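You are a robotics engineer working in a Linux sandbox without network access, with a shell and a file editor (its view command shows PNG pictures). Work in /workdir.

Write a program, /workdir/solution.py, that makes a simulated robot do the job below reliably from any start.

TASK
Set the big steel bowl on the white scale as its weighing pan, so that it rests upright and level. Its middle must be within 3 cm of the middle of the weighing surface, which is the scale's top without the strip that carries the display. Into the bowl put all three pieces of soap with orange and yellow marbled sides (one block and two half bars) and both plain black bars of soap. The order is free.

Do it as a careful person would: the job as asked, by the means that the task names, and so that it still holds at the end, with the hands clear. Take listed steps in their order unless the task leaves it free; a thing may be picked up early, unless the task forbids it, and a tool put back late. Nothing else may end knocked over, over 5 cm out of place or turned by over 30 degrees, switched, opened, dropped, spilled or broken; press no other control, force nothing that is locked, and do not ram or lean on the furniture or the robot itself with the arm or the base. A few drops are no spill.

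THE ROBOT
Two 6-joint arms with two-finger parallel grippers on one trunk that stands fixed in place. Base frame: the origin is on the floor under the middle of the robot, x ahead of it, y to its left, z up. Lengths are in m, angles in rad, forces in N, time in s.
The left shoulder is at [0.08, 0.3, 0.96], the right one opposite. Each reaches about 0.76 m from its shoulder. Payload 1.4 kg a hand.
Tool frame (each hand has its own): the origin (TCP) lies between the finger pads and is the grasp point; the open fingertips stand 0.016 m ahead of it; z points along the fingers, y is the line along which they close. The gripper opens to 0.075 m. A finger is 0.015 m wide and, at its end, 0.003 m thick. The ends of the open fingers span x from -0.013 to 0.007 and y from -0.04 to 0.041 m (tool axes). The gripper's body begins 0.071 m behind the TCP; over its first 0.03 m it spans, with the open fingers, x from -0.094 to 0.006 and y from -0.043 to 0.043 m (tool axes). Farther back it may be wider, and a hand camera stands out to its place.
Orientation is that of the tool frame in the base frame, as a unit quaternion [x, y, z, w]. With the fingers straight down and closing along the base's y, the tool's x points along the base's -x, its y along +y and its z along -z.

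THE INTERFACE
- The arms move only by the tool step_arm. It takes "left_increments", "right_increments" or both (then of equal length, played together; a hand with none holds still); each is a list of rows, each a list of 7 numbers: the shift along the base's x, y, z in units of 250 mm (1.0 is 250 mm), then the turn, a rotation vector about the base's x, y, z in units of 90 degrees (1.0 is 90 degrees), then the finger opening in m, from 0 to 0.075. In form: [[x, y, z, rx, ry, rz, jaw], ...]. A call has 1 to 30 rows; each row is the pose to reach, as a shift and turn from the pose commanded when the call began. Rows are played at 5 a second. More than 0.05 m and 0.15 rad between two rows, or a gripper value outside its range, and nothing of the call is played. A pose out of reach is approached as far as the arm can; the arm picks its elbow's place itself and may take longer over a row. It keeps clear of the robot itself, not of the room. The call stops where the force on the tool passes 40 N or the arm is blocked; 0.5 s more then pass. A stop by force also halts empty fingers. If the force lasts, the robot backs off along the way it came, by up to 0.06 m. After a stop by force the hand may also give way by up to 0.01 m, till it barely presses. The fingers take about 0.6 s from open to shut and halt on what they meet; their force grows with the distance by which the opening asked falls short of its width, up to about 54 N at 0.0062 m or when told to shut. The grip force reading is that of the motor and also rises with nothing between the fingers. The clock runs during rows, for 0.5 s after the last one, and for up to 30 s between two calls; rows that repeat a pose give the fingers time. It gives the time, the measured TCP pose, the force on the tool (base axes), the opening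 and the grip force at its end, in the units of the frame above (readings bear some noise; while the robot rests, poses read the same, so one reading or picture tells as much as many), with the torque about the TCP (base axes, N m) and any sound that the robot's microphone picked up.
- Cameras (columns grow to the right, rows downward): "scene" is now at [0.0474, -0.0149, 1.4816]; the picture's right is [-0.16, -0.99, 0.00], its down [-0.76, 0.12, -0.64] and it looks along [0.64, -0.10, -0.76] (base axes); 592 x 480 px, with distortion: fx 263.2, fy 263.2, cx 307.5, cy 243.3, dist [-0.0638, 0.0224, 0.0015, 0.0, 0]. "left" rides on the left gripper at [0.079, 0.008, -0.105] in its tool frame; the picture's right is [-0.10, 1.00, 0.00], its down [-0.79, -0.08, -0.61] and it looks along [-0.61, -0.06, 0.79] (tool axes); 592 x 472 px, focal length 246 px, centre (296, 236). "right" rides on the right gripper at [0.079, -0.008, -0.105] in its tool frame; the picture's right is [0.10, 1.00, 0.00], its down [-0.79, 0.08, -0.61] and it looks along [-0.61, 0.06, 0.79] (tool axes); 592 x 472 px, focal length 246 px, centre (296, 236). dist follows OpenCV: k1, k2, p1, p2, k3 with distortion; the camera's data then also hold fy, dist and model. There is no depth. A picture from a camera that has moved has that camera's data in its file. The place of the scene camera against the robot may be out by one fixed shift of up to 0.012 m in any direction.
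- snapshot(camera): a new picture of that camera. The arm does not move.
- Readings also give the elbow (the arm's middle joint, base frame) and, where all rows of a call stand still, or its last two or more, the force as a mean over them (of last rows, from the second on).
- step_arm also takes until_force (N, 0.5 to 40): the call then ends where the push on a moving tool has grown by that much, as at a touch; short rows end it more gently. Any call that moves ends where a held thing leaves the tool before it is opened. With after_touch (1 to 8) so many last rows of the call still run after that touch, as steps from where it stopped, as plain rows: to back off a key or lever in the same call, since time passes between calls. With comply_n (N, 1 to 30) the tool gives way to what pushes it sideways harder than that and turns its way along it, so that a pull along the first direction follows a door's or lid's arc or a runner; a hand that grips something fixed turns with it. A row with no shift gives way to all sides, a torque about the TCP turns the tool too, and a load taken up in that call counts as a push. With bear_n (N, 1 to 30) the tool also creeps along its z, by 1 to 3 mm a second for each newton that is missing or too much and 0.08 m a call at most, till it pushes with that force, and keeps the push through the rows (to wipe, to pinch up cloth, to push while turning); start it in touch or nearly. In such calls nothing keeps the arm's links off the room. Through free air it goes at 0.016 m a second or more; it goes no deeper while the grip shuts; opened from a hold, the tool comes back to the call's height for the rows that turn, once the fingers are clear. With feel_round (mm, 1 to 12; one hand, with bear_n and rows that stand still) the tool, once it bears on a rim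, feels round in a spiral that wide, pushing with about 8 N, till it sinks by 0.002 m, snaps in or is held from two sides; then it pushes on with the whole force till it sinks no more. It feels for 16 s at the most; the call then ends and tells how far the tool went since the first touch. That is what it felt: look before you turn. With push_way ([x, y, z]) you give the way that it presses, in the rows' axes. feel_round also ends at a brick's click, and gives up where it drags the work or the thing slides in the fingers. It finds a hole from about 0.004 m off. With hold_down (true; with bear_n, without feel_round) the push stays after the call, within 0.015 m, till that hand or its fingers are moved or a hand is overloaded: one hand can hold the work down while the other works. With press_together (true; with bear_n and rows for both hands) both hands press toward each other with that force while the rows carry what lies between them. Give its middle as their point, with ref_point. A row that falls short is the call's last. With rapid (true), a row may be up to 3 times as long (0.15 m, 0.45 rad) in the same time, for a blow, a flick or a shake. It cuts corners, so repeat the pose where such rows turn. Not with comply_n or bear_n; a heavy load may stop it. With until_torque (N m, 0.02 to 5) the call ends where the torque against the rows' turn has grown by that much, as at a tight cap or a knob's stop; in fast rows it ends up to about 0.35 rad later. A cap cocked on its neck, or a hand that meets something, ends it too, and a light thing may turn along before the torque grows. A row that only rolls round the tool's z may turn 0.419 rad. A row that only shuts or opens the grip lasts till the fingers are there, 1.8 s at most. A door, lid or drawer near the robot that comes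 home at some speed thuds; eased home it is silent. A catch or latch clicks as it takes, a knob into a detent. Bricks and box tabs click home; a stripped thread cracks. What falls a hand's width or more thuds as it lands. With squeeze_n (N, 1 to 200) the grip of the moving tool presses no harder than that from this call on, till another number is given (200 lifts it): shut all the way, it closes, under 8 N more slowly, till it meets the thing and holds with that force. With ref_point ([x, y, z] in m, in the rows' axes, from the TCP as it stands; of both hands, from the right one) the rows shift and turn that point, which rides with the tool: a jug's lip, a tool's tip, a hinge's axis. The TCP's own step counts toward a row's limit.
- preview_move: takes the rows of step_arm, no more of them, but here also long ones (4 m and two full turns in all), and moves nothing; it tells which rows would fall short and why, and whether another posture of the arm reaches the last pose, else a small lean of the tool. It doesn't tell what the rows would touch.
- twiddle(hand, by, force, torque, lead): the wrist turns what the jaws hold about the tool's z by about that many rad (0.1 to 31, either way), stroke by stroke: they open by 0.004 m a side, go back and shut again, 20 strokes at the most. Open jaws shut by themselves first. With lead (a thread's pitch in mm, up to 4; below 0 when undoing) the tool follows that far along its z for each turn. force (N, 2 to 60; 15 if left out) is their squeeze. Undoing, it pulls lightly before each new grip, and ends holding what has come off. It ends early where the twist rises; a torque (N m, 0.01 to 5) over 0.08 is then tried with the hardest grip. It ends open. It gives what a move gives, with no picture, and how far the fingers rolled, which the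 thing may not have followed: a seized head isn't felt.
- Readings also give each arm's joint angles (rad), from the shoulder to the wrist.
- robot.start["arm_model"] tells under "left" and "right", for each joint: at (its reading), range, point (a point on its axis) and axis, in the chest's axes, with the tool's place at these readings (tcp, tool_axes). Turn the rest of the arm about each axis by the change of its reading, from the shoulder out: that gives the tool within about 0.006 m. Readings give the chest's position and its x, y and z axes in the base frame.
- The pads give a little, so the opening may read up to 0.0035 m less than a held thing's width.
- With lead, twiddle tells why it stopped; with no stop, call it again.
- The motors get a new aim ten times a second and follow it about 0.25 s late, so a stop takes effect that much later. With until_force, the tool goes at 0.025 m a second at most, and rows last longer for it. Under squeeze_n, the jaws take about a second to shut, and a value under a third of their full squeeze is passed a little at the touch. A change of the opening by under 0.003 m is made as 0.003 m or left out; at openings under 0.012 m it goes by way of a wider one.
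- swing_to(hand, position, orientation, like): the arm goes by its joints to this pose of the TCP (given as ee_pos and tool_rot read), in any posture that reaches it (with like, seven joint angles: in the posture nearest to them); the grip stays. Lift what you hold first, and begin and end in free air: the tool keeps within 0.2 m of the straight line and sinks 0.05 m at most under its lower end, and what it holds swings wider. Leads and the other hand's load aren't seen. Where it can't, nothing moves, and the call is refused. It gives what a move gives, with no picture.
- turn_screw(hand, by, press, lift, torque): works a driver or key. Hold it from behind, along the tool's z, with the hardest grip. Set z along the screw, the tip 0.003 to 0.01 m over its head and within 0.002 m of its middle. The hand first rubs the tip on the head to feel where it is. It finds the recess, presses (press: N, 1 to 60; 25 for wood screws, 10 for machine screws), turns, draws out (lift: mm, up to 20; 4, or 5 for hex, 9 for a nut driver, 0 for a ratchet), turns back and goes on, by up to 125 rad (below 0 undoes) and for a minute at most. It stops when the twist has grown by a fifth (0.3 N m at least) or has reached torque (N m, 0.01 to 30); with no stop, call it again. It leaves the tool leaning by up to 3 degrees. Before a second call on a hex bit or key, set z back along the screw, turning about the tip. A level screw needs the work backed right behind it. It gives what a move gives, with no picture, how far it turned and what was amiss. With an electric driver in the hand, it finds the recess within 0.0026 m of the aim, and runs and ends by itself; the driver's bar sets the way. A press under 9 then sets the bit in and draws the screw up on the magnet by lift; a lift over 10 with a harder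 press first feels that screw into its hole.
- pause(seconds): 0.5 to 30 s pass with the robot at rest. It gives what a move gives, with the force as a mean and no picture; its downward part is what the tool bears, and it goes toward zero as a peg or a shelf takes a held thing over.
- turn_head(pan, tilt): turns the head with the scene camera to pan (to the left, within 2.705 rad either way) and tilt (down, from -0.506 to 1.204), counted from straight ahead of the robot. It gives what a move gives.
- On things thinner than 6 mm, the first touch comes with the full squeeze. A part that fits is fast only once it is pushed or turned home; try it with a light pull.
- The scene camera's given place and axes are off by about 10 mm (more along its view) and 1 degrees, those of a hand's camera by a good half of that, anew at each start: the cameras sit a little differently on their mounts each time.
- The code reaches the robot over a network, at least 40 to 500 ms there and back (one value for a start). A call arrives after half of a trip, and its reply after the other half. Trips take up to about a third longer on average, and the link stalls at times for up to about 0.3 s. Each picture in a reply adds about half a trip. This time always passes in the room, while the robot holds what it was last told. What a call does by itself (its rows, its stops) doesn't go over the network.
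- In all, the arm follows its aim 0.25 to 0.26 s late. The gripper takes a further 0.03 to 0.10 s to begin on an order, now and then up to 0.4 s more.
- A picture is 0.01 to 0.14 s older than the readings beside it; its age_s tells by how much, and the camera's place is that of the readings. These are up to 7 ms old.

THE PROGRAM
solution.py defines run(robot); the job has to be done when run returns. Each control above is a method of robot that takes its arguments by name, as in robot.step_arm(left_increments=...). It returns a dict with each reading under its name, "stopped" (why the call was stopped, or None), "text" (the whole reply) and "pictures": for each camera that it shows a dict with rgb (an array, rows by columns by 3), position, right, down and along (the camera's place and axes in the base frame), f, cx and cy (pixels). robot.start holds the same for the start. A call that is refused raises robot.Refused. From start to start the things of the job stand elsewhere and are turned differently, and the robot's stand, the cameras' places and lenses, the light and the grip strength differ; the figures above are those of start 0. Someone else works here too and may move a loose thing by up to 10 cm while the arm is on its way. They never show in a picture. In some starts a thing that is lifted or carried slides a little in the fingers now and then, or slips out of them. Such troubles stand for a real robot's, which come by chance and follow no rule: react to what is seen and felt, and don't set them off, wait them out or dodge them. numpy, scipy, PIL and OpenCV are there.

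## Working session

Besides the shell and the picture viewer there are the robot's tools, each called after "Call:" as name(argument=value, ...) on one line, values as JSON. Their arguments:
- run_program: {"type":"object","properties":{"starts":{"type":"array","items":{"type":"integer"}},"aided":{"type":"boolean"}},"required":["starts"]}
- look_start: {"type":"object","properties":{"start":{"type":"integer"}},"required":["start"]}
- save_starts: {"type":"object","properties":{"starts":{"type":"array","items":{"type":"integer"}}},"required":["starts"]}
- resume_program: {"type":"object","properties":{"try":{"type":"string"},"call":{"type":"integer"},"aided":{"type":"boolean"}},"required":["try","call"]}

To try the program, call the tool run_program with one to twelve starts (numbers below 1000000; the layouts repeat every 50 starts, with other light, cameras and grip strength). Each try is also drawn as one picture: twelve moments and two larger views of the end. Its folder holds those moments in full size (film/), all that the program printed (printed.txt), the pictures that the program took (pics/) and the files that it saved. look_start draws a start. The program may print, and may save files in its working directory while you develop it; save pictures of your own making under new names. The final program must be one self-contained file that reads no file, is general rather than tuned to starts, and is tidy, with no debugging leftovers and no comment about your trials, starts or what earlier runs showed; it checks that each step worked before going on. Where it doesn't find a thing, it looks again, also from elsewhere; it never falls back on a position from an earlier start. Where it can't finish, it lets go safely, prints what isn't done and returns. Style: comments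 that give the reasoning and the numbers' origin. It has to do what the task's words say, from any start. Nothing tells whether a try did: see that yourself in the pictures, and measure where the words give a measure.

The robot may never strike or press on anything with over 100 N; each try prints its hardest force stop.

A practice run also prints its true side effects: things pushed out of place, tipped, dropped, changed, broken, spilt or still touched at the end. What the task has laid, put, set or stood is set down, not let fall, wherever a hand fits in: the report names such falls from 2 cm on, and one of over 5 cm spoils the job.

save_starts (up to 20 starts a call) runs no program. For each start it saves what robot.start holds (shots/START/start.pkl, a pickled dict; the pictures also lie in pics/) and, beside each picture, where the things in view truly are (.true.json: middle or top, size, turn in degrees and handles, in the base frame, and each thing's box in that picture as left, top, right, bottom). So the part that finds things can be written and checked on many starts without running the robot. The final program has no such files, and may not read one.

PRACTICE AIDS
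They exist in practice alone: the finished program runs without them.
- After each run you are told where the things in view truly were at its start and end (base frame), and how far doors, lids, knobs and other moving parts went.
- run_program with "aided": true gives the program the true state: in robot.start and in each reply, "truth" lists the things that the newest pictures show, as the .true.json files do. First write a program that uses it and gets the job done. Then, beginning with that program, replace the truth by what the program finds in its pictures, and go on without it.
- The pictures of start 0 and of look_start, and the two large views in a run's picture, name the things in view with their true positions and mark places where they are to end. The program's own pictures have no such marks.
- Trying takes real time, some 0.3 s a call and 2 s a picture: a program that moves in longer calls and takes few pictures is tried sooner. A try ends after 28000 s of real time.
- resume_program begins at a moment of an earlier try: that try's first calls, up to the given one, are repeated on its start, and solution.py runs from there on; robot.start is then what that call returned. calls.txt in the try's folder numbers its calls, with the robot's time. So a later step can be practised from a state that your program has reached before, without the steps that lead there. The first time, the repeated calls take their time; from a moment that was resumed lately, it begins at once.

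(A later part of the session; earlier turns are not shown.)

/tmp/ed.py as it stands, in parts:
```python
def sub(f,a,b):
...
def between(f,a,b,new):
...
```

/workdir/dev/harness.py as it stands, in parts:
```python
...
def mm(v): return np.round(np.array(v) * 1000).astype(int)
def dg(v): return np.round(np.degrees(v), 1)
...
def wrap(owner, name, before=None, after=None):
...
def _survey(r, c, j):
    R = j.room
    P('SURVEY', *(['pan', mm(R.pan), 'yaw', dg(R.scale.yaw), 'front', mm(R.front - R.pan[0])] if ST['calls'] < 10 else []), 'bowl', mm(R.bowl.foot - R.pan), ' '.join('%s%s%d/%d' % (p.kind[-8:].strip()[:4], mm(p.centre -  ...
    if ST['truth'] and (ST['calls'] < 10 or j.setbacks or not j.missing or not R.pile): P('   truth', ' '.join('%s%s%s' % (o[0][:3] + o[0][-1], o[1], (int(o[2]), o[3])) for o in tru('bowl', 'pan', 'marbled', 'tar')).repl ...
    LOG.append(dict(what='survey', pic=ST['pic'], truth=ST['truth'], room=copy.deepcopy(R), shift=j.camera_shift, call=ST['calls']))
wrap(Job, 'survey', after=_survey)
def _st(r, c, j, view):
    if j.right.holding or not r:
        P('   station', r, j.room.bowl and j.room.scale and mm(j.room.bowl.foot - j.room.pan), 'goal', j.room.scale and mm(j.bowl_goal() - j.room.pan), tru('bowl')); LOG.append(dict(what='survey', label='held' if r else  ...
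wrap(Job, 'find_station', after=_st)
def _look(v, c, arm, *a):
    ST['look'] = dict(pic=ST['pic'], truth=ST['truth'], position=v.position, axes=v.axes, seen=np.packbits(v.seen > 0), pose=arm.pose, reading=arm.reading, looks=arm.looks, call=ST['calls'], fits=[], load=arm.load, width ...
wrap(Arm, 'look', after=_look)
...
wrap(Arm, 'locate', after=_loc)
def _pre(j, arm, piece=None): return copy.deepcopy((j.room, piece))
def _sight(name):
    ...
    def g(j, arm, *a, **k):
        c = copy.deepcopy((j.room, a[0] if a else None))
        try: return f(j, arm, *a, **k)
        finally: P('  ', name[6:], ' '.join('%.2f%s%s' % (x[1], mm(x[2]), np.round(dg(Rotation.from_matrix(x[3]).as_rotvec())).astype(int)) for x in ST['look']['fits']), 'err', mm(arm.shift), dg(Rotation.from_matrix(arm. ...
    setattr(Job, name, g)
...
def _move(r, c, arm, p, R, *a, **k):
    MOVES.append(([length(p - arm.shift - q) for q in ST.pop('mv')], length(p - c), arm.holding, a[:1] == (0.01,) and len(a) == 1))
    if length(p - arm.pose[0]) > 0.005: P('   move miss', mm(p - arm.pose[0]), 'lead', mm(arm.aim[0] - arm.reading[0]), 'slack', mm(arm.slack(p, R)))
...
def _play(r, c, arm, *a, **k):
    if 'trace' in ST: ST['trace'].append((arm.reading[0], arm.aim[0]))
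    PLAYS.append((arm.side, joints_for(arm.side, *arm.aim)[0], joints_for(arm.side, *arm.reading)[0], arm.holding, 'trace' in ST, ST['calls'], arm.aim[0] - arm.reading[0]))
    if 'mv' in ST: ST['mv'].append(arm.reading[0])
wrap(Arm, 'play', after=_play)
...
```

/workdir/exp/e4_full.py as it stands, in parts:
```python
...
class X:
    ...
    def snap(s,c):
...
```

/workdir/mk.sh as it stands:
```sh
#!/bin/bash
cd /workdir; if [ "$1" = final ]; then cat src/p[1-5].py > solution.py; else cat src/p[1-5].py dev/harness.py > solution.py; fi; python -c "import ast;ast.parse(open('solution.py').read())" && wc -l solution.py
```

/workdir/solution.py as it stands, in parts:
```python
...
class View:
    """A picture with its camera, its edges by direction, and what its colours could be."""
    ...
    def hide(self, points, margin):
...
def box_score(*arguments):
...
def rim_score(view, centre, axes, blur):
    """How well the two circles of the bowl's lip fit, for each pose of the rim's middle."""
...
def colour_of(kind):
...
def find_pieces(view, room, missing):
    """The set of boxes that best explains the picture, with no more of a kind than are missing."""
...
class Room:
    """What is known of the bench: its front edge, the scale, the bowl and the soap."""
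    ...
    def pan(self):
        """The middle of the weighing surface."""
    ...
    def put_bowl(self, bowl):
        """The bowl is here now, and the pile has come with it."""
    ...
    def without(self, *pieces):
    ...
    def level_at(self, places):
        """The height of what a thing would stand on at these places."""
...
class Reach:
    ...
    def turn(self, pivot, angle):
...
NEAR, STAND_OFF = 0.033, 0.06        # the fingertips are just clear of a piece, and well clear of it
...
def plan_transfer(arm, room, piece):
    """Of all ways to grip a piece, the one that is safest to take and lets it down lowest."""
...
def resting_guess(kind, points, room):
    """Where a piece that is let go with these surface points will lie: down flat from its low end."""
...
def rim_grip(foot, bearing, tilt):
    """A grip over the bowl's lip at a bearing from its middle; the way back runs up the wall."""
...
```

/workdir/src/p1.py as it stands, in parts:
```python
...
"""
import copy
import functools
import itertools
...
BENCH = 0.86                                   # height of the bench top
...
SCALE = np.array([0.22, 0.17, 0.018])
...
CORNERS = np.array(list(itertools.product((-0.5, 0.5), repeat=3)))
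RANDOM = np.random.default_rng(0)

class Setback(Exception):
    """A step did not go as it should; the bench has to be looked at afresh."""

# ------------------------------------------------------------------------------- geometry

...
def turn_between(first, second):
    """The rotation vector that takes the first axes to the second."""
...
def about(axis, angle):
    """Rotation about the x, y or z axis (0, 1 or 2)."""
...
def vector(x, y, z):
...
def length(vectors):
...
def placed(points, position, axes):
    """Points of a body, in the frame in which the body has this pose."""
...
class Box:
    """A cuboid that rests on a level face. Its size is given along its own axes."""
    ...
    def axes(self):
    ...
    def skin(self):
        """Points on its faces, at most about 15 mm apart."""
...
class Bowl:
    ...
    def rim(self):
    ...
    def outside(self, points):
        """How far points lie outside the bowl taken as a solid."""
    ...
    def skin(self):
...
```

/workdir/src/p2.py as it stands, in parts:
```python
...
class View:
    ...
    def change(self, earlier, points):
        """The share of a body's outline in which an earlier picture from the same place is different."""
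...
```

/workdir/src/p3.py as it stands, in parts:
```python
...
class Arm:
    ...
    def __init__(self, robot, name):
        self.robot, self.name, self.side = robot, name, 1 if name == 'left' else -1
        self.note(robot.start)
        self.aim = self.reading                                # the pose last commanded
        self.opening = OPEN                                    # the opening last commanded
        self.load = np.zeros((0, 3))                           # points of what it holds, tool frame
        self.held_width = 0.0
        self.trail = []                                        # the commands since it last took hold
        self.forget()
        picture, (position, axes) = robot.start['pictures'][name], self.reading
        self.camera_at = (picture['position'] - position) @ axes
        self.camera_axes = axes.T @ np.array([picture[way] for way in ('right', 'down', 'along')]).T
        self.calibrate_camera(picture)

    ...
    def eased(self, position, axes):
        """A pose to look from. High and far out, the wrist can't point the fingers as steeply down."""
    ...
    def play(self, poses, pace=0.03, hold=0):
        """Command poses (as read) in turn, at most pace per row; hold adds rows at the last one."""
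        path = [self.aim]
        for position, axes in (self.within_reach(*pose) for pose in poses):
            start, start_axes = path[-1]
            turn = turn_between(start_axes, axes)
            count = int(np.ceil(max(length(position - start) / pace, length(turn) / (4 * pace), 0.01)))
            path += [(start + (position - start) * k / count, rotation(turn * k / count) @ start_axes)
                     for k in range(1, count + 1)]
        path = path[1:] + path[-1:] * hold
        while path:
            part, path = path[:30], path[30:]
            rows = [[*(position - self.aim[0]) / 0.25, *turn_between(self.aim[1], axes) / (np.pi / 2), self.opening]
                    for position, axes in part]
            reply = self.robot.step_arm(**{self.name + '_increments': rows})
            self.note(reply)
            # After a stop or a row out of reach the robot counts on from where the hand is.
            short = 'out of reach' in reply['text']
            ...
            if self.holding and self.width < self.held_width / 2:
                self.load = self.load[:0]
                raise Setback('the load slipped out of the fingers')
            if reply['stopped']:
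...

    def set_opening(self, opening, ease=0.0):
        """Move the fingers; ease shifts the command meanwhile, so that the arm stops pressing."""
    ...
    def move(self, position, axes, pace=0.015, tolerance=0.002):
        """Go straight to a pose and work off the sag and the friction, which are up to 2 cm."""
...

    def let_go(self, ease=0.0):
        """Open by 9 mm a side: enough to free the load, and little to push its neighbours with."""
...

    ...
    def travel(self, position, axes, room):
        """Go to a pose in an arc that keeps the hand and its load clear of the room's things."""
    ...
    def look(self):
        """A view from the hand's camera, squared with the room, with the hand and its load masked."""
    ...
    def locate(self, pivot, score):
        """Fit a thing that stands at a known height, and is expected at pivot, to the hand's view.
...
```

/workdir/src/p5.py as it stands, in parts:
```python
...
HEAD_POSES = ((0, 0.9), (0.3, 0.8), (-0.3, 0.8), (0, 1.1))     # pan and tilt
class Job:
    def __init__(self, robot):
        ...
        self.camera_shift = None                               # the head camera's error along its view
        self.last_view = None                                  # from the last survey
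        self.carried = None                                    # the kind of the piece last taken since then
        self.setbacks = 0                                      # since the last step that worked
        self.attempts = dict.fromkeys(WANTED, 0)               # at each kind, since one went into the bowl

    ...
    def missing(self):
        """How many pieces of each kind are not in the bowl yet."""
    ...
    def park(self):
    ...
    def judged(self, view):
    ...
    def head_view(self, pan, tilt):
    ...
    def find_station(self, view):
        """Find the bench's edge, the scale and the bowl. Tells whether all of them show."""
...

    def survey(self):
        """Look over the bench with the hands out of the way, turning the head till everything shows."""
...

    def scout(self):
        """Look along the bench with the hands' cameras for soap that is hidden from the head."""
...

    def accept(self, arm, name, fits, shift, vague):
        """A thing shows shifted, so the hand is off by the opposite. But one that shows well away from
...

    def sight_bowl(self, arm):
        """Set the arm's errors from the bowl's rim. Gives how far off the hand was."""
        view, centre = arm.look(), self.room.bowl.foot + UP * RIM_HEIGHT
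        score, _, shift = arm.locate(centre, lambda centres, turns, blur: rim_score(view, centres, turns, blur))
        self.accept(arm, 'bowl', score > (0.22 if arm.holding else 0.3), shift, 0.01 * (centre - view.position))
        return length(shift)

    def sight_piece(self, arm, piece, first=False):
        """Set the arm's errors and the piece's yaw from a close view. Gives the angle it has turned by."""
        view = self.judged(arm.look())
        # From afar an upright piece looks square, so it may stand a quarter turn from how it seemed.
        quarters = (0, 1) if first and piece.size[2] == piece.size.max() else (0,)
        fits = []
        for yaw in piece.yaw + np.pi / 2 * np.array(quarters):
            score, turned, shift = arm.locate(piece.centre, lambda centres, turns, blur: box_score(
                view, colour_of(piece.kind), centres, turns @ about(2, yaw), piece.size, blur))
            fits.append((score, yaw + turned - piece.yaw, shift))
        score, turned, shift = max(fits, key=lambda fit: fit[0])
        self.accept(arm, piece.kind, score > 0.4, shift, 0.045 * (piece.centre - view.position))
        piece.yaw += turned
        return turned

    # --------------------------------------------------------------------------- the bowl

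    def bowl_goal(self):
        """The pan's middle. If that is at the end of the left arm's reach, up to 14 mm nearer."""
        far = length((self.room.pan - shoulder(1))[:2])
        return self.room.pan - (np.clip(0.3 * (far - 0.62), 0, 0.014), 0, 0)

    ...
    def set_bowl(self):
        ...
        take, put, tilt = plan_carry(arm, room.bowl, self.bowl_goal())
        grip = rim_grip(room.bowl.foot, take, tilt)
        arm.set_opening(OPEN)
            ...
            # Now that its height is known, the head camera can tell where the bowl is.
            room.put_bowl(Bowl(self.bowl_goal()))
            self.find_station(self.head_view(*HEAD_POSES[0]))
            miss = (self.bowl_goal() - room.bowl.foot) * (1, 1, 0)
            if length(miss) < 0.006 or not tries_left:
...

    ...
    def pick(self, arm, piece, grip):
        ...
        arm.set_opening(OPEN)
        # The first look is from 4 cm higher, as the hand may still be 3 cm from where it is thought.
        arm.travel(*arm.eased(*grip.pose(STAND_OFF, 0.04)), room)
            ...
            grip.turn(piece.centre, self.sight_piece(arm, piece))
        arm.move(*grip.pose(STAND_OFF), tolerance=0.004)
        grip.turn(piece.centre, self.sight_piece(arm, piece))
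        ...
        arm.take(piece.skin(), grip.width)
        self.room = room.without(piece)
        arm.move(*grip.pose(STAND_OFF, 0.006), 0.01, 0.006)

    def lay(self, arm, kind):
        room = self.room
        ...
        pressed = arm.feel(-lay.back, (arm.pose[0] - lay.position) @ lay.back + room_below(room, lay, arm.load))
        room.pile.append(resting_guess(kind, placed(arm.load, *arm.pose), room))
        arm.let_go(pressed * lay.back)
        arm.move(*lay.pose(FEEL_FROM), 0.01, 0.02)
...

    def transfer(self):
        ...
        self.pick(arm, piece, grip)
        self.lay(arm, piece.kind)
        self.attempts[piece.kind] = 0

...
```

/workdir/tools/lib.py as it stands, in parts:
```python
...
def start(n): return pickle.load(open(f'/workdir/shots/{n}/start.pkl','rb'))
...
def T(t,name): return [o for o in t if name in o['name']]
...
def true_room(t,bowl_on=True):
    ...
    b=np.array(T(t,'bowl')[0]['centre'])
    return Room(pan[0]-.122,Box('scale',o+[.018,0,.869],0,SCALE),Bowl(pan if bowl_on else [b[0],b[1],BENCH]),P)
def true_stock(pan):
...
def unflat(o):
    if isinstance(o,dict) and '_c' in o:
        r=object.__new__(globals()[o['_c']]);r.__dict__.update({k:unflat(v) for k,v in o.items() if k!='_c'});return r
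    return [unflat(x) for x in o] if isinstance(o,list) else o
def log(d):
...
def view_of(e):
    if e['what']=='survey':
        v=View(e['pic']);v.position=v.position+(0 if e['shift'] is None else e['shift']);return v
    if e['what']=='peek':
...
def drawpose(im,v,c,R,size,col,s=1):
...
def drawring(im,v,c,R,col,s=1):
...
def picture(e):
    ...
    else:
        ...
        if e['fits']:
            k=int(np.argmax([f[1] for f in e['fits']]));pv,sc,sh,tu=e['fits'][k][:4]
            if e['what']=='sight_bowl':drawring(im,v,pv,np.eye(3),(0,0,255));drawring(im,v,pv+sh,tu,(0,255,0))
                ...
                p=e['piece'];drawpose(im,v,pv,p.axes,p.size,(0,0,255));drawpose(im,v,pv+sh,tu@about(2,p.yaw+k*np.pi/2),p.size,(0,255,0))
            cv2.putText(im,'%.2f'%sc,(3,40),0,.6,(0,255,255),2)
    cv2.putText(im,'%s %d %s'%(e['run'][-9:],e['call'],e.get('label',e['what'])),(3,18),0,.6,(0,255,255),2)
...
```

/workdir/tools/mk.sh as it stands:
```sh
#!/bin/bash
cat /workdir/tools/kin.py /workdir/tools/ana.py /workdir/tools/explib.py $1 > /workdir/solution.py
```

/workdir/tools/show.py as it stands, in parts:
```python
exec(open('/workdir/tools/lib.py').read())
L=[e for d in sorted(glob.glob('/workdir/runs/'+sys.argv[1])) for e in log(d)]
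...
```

```bash
cd /workdir && python - <<'E'
exec(open('/tmp/ed.py').read())
sub('src/p5.py','''        self.last_view = None                                  # from the last survey
        self.carried = None                                    # the kind of the piece last taken since then
''','''        self.views = {}                                        # the last one from each pose of the head
        self.carried = None                                    # the arm and kind of a piece taken since then
''')
between('src/p5.py','    def survey(self):','    def scout','''    def count_in(self, view, earlier):
        """Add the piece last carried to the pile, if it left the hand over the bowl and shows in it."""
        room, (arm, kind), self.carried = self.room, self.carried, None
        x, y, z = arm.parted.mean(0)
        if room.bowl.outside(vector(x, y, min(z, room.bowl.rim[2]))) > 0.015:
            return
        # One more piece changes 5 % of the bowl's mouth or more; grain changes none of it.
        if earlier and view.change(earlier, room.bowl.rim + 0.11 * FLAT_CIRCLE) < 0.015:
            return
        # One that slipped may have bounced out again.
        if not self.setbacks or len(find_pieces(view, room, self.missing)) < sum(self.missing.values()):
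            room.pile.append(resting_guess(kind, arm.parted, room))

    def survey(self):
        """Look over the bench with the hands out of the way, turning the head till everything shows."""
        self.park()
        room, sightings = self.room, []
        for pose in HEAD_POSES:
            view = self.head_view(*pose)
            if sightings or self.find_station(view):
                self.judged(view).hide(room.bowl.skin(), 2)
                if self.carried:
                    self.count_in(view, self.views.get(pose))
                self.views[pose] = view
                sightings.append(find_pieces(view, room, self.missing))
                if len(sightings[-1]) == sum(self.missing.values()):
                    if room.first_view is None:
                        room.first_view, room.first_pieces = view, copy.deepcopy(sightings[-1])
                    break
        if not sightings:
            raise Setback('the scale and the bowl are not in sight')
        room.pieces = max(sightings, key=len)

''')
sub('src/p1.py','RANDOM =','FLAT_CIRCLE = np.array([(np.cos(angle), np.sin(angle), 0) for angle in np.arange(24) * np.pi / 12])\nRANDOM =')
between('src/p5.py','    def sight_bowl','    # ----------------------------------------------------------------------','''    def sight_bowl(self, arm):
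        """Set the arm's errors from the bowl's rim. Gives how far off the hand was."""
        view, bowl = arm.look(), self.room.bowl
        score, _, shift = arm.locate(bowl.rim, lambda centres, turns, blur: rim_score(view, centres, turns @ bowl.axes, blur))
        self.accept(arm, 'bowl', score > (0.22 if arm.holding else 0.27), shift, 0.01 * (bowl.rim - view.position))
        return length(shift)

    def sight_piece(self, arm, piece, first=False):
        """Set the arm's errors and the piece's yaw from a close view. Gives the angle it has turned by."""
        view, ways = self.judged(arm.look()), [(piece.size, 0)]
        if first and piece.bottom < self.room.level_at(piece.centre) + 0.005:
            # From afar the two short sides are easily mixed up, most of all on an upright piece.
            upright = piece.size[2] == piece.size.max()
            ways.append((piece.size[[1, 0, 2]], 0) if upright else (piece.size[[0, 2, 1]], 0.08))
        fits = []
        for size, discount in ways:
            centre = vector(*piece.centre[:2], piece.bottom + size[2] / 2)
            score, turned, shift = arm.locate(centre, lambda centres, turns, blur: box_score(
                view, colour_of(piece.kind), centres, turns @ piece.axes, size, blur))
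            fits.append((score - discount, turned, shift, centre, size))
        score, turned, shift, centre, size = max(fits, key=lambda fit: fit[0])
        self.accept(arm, piece.kind, score > 0.4, shift, 0.045 * (centre - view.position))
        piece.centre, piece.yaw, piece.size = centre, piece.yaw + turned, size
        return turned

''')
sub('src/p5.py','''        return self.room.pan - (np.clip(0.3 * (far - 0.62), 0, 0.014), 0, 0)''','''        return Bowl(self.room.pan - (np.clip(0.3 * (far - 0.62), 0, 0.014), 0, 0))''')
sub('src/p5.py','rim_grip(room.bowl.foot, take, tilt)','rim_grip(room.bowl, take, tilt)')
sub('src/p5.py','room.put_bowl(Bowl(self.bowl_goal()))','room.put_bowl(self.bowl_goal())')
sub('src/p5.py','miss = (self.bowl_goal() - room.bowl.foot)','miss = (self.bowl_goal().foot - room.bowl.foot)')
between('src/p5.py','        # The first look is from 4 cm','        arm.move(*grip.pose(STAND_OFF), tol','''        # The first look is from higher up, as the arm may come to rest 2 cm off.
        arm.travel(*arm.eased(*grip.pose(STAND_OFF, 0.025)), room)
        size, turned = piece.size, self.sight_piece(arm, piece, first=True)
        grip.turn(piece.centre, turned)
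        if abs(turned) > 0.1 or (piece.size != size).any():
            grip = plan_transfer(arm, room, piece)
            arm.travel(*arm.eased(*grip.pose(STAND_OFF, 0.025)), room)
            grip.turn(piece.centre, self.sight_piece(arm, piece))
''')
sub('src/p5.py','''        self.room = room.without(piece)
''','''        room.pieces.remove(piece)
        self.carried = arm, piece.kind
''')
sub('src/p5.py','''        room.pile.append(resting_guess(kind, placed(arm.load, *arm.pose), room))
''','')
sub('src/p5.py','def lay(self, arm, kind):','def lay(self, arm):')
sub('src/p5.py','self.lay(arm, piece.kind)','self.lay(arm)')
sub('src/p3.py','''                self.load = self.load[:0]
                raise''','''                self.part_with_load()
                raise''')
sub('src/p3.py','''    def let_go(self, ease=0.0):''','''    def part_with_load(self):
        self.load, self.parted = self.load[:0], placed(self.load, *self.pose)

    def let_go(self, ease=0.0):''')
sub('src/p3.py','''        self.load = self.load[:0]
        self.set_opening(self.held''','''        self.part_with_load()
        self.set_opening(self.held''')
sub('src/p3.py','''        self.held_width = 0.0
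''','''        self.parted = self.load                                # where the last load left the hand
        self.held_width = 0.0
''')
# harness
sub('dev/harness.py',"j.room.scale and mm(j.bowl_goal() - j.room.pan)","j.room.scale and mm(j.bowl_goal().foot - j.room.pan)")
sub('dev/harness.py',"""' '.join('%.2f%s%s' % (x[1], mm(x[2]), np.round(dg(Rotation.from_matrix(x[3]).as_rotvec())).astype(int)) for x in ST['look']['fits']), 'err', mm(arm.shift), dg(Rotation.from_matrix(arm.twist).as_rotvec())[:2])""","""' '.join('%.2f%s%d' % (x[1], mm(x[3]), round(dg(x[2]))) for x in ST['look']['fits']), 'err', mm(arm.pose[0] - arm.reading[0]), dg(turn_between(arm.reading[1], arm.pose[1])))""")
sub('dev/harness.py',"looks=arm.looks, ","")
sub('dev/harness.py',"length(p - arm.shift - q) for q in ST.pop('mv')","length(p - q) for q in ST.pop('mv')")
sub('dev/harness.py',"ST['mv'].append(arm.reading[0])","ST['mv'].append(arm.pose[0])")
sub('dev/harness.py',"import copy\n","""def snap(x):
    r = x[0] if isinstance(x, tuple) else x
    v, r.first_view = r.first_view, None
    try: return copy.deepcopy(x)
    finally: r.first_view = v
""")
s=open('dev/harness.py').read().replace('copy.deepcopy(R)','snap(R)').replace('copy.deepcopy(j.room)','snap(j.room)').replace('copy.deepcopy((j.room','snap((j.room').replace("shift=j.camera_shift,","shift=j.camera_shift, axes=ST['axes'],")
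s=s.replace("def _st(","wrap(Job, 'head_view', after=lambda v, c, *a: ST.update(axes=v.axes))\ndef _st(").replace("'bowl', mm(R.bowl.foot - R.pan), ' '","'pile', len(R.pile), 'bowl', mm(R.bowl.foot - R.pan), ' '")
open('dev/harness.py','w').write(s)
sub('tools/lib.py',"v=View(e['pic']);v.position=v.position+(0","v=View(e['pic']);v.axes=e.get('axes',v.axes);v.position=v.position+(0")
between('tools/lib.py',"            k=int(np.argmax([f[1]","            cv2.putText(im,'%.2f'","""            k=int(np.argmax([f[1]-.0 for f in e['fits']]));pv,sc,tu,sh=e['fits'][k][:4]
            if e['what']=='sight_bowl':drawring(im,v,pv,e['room'].bowl.axes,(0,0,255));drawring(im,v,pv+sh,e['room'].bowl.axes,(0,255,0))
            else:
                p=e['piece'];sz=p.size if not k else p.size[[1,0,2] if p.size[2]>.08 else [0,2,1]];drawpose(im,v,pv,p.axes,sz,(0,0,255));drawpose(im,v,pv+sh,about(2,p.yaw+tu),sz,(0,255,0))
""")
sub('tools/lib.py',"r.__dict__.update({k:unflat(v) for k,v in o.items() if k!='_c'});return r","r.__dict__.update({'Bowl':{'axes':np.eye(3)},'Room':{'first_view':None}}.get(o['_c'],{}));r.__dict__.update({k:unflat(v) for k,v in o.items() if k!='_c'});return r")
sub('tools/lib.py',"    return Room(pan[0]-.122,Box('scale',o+[.018,0,.869],0,SCALE),Bowl(pan if bowl_on else [b[0],b[1],BENCH]),P)","    r=Room();r.front,r.scale,r.bowl,r.pieces=pan[0]-.114,Box('scale',o+[.018,0,.869],0,SCALE),Bowl(pan if bowl_on else [b[0],b[1],BENCH]),P;return r")
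E
./mk.sh; python -m pyflakes solution.py 2>/dev/null | head; cat > /tmp/tb.py <<'E'
exec(open('/workdir/tools/lib.py').read())
L=log('runs/017_start6')
class Rb:
    def turn_head(s,**k):pass
    def snapshot(s,camera): return {'pictures':{camera:s.pic}}
rb=Rb();rb.start=start(6);job=Job(rb)
for e in L:
    if e['what']=='survey' and e['call'] in(4,64,161,163,251,267,269,271):
        rb.pic=e['pic'];ok=job.find_station(job.head_view(0,0));b=job.room.bowl
        print(e['call'],ok,((b.foot+b.axes[:,2]*.062-job.room.pan+[.562,.02,.878])*1000).round(),np.degrees(np.arccos(b.axes[2,2])).round(),T(e['truth'],'bowl')[0]['centre'],T(e['truth'],'bowl')[0]['tilt'])
E
python /tmp/tb.py
```

```text
1518 solution.py
4 True [ 578. -257.  922.] 0.0 [0.575, -0.256, 0.922] 0
64 True [559.  28. 940.] 0.0 [0.563, 0.028, 0.94] 0
161 True [ 594. -127.  930.] 10.0 [0.594, -0.127, 0.929] 9
163 True [ 595. -125.  930.] 10.0 [0.594, -0.127, 0.929] 9
251 True [ 570. -107.  932.] 13.0 [0.571, -0.116, 0.931] 13
267 True [ 580. -119.  931.] 11.0 [0.571, -0.116, 0.931] 13
269 True [ 570. -115.  931.] 12.0 [0.571, -0.116, 0.931] 13
271 True [ 581. -114.  931.] 12.0 [0.571, -0.116, 0.931] 13
```

```bash
cd /workdir && ls && wc -l src/*.py && cat mk.sh && cat src/p1.py
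```

```text
dev
exp
mk.sh
pics
runs
shots
solution.py
src
start0
tools
view
  178 src/p1.py
  335 src/p2.py
  345 src/p3.py
  243 src/p4.py
  300 src/p5.py
 1401 total
#!/bin/bash
cd /workdir; if [ "$1" = final ]; then cat src/p[1-5].py > solution.py; else cat src/p[1-5].py dev/harness.py > solution.py; fi; python -c "import ast;ast.parse(open('solution.py').read())" && wc -l solution.py
"""Set the steel bowl on the scale and lay the marbled and the black soap into it.

The head camera finds the things by matching their outlines and colours. The right hand
carries the bowl by its rim; the soap is then moved piece by piece. The arms are soft and read
some degrees off, so each hand looks with its own camera before it grips or enters the bowl,
and it feels a set-down from how the arm falls behind its command. The bench is looked over
again after every step, so whatever was moved or has slipped is taken from where it then lies.

Lengths are in m and angles in rad, in the base frame. A pose is a pair (position, axes).
Most functions take whole stacks of candidates along their leading dimensions.
"""
import copy
import functools
import itertools

import cv2
import numpy as np
from scipy.spatial.transform import Rotation

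# Sizes of the furniture and the things, measured on them.
BENCH = 0.86                                   # height of the bench top
STOCK_FROM, STOCK_HEIGHT = 0.098, 0.085        # other soap fills the bench behind a front strip
SCALE = np.array([0.22, 0.17, 0.018])
DISPLAY_STRIP = 0.036                          # along one short side of the scale's top
RIM_HEIGHT, RIM_OUTER, RIM_INNER = 0.124, 0.129, 0.1225
BOWL_R = np.array([0, 0.05, 0.07, 0.084, 0.101, 0.111, 0.117, 0.12, 0.129])    # wall profile
BOWL_Z = np.array([0, 0.0001, 0.012, 0.025, 0.05, 0.075, 0.1, 0.122, 0.124])
SOAP = {'marbled block': (0.088, 0.042, 0.035),                                # longest side first
        'marbled half bar': (0.089, 0.037, 0.022),
        'black bar': (0.088, 0.058, 0.027)}
WANTED = {'marbled block': 1, 'marbled half bar': 2, 'black bar': 2}

OPEN = 0.075
UP = np.array([0.0, 0.0, 1.0])
FINGERS_DOWN = np.diag([-1.0, 1.0, -1.0])
CORNERS = np.array(list(itertools.product((-0.5, 0.5), repeat=3)))
FLAT_CIRCLE = np.array([(np.cos(angle), np.sin(angle), 0) for angle in np.arange(24) * np.pi / 12])
RANDOM = np.random.default_rng(0)


class Setback(Exception):
    """A step did not go as it should; the bench has to be looked at afresh."""


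# ------------------------------------------------------------------------------- geometry

def rotation(vector):
    return Rotation.from_rotvec(vector).as_matrix()


def turn_between(first, second):
    """The rotation vector that takes the first axes to the second."""
    return Rotation.from_matrix(second @ np.swapaxes(first, -1, -2)).as_rotvec()


def about(axis, angle):
    """Rotation about the x, y or z axis (0, 1 or 2)."""
    i, j = (axis + 1) % 3, (axis + 2) % 3
    matrix = np.zeros(np.shape(angle) + (3, 3))
    matrix[..., axis, axis] = 1
    matrix[..., i, i] = matrix[..., j, j] = np.cos(angle)
    matrix[..., j, i] = np.sin(angle)
    matrix[..., i, j] = -np.sin(angle)
    return matrix


def hand_axes(heading, tilt, bank=0.0):
    """Fingers down, then tilted towards the heading; bank tips the line they close along."""
    return about(2, heading) @ about(0, bank) @ about(1, -tilt) @ FINGERS_DOWN


def vector(x, y, z):
    return np.stack(np.broadcast_arrays(x, y, z), -1).astype(float)


def length(vectors):
    return np.sqrt(np.einsum('...i,...i', vectors, vectors))


def placed(points, position, axes):
    """Points of a body, in the frame in which the body has this pose."""
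    return points @ np.swapaxes(axes, -1, -2) + position[..., None, :]


def short_of(wanted, value):
    return np.maximum(0, wanted - value)


def minimise(cost, mean, spread, rounds=14, batch=200):
    """Cross-entropy search: the costs here are cheap in batches but have kinks and side minima."""
    mean = np.array(mean, float)
    best, covariance = mean, np.diag(np.square(spread))
    for _ in range(rounds):
        trials = RANDOM.multivariate_normal(mean, covariance, batch, check_valid='ignore')
        trials[0], trials[1] = best, mean
        costs = cost(trials)
        elite = trials[np.argsort(costs)[:batch // 10]]
        covariance = 0.25 * covariance + 0.75 * (elite - mean).T @ (elite - mean) / len(elite)
        best, mean = elite[0], elite.mean(0)
    return best, costs.min()


class Box:
    """A cuboid that rests on a level face. Its size is given along its own axes."""

    def __init__(self, kind, centre, yaw, size):
        self.kind, self.yaw = kind, yaw
        self.centre, self.size = np.array(centre, float), np.array(size, float)

    @property
    def axes(self):
        return about(2, self.yaw)

    @property
    def bottom(self):
        return self.centre[2] - self.size[2] / 2

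    @property
    def top(self):
        return self.centre[2] + self.size[2] / 2

    def corners(self):
        return placed(CORNERS * self.size, self.centre, self.axes)

    def skin(self):
        """Points on its faces, at most about 15 mm apart."""
        steps = [np.linspace(-0.5, 0.5, int(np.ceil(side / 0.015)) + 1) for side in self.size]
        grid = np.array(list(itertools.product(*steps)))
        return placed(grid[abs(grid).max(1) > 0.49] * self.size, self.centre, self.axes)

    def gap(self, points):
        """Distance of points from it, below zero inside."""
        over = abs((points - self.centre) @ self.axes) - self.size / 2
        deepest = np.maximum(np.maximum(over[..., 0], over[..., 1]), over[..., 2])
        return length(np.maximum(over, 0)) + np.minimum(deepest, 0)


def wall_table():
    """Distance from the bowl's wall, by radius and height, in steps of 2 mm."""
    along = np.linspace(0, len(BOWL_R) - 1, 250)
    wall_r, wall_z = (np.interp(along, range(len(part)), part) for part in (BOWL_R, BOWL_Z))
    r, z = np.mgrid[0:0.2:0.002, -0.03:0.2:0.002]
    return np.hypot(r[..., None] - wall_r, z[..., None] - wall_z).min(-1) - 0.003


class Bowl:
    WALL = wall_table()

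    def __init__(self, foot, axes=np.eye(3)):
        self.foot, self.axes = np.array(foot, float), axes

    @property
    def rim(self):
        return self.foot + self.axes[..., 2] * RIM_HEIGHT

    def gap(self, points):
        local = (points - self.foot) @ self.axes
        i = np.hypot(local[..., 0], local[..., 1]) / 0.002 + 0.5
        j = (local[..., 2] + 0.03) / 0.002 + 0.5
        rows, columns = self.WALL.shape
        return self.WALL[np.minimum(i, rows - 1).astype(int), np.clip(j, 0, columns - 1).astype(int)]

    def outside(self, points):
        """How far points lie outside the bowl taken as a solid."""
        local = points - self.foot
        return np.maximum(local[..., 2] - RIM_HEIGHT, length(local[..., :2]) - np.interp(local[..., 2], BOWL_Z, BOWL_R))

    def above_floor(self, points):
        """Height of points over the bowl's inside, which lies 3 to 4 mm within the profile."""
        local = points - self.foot
        r = np.hypot(local[..., 0], local[..., 1]) + 0.004
        return local[..., 2] - 0.003 - np.interp(r, BOWL_R, BOWL_Z)

    def skin(self):
        angle = np.linspace(0, 2 * np.pi, 36, endpoint=False)[:, None]
        return placed(vector(BOWL_R * np.cos(angle), BOWL_R * np.sin(angle), BOWL_Z).reshape(-1, 3), self.foot, self.axes)
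```

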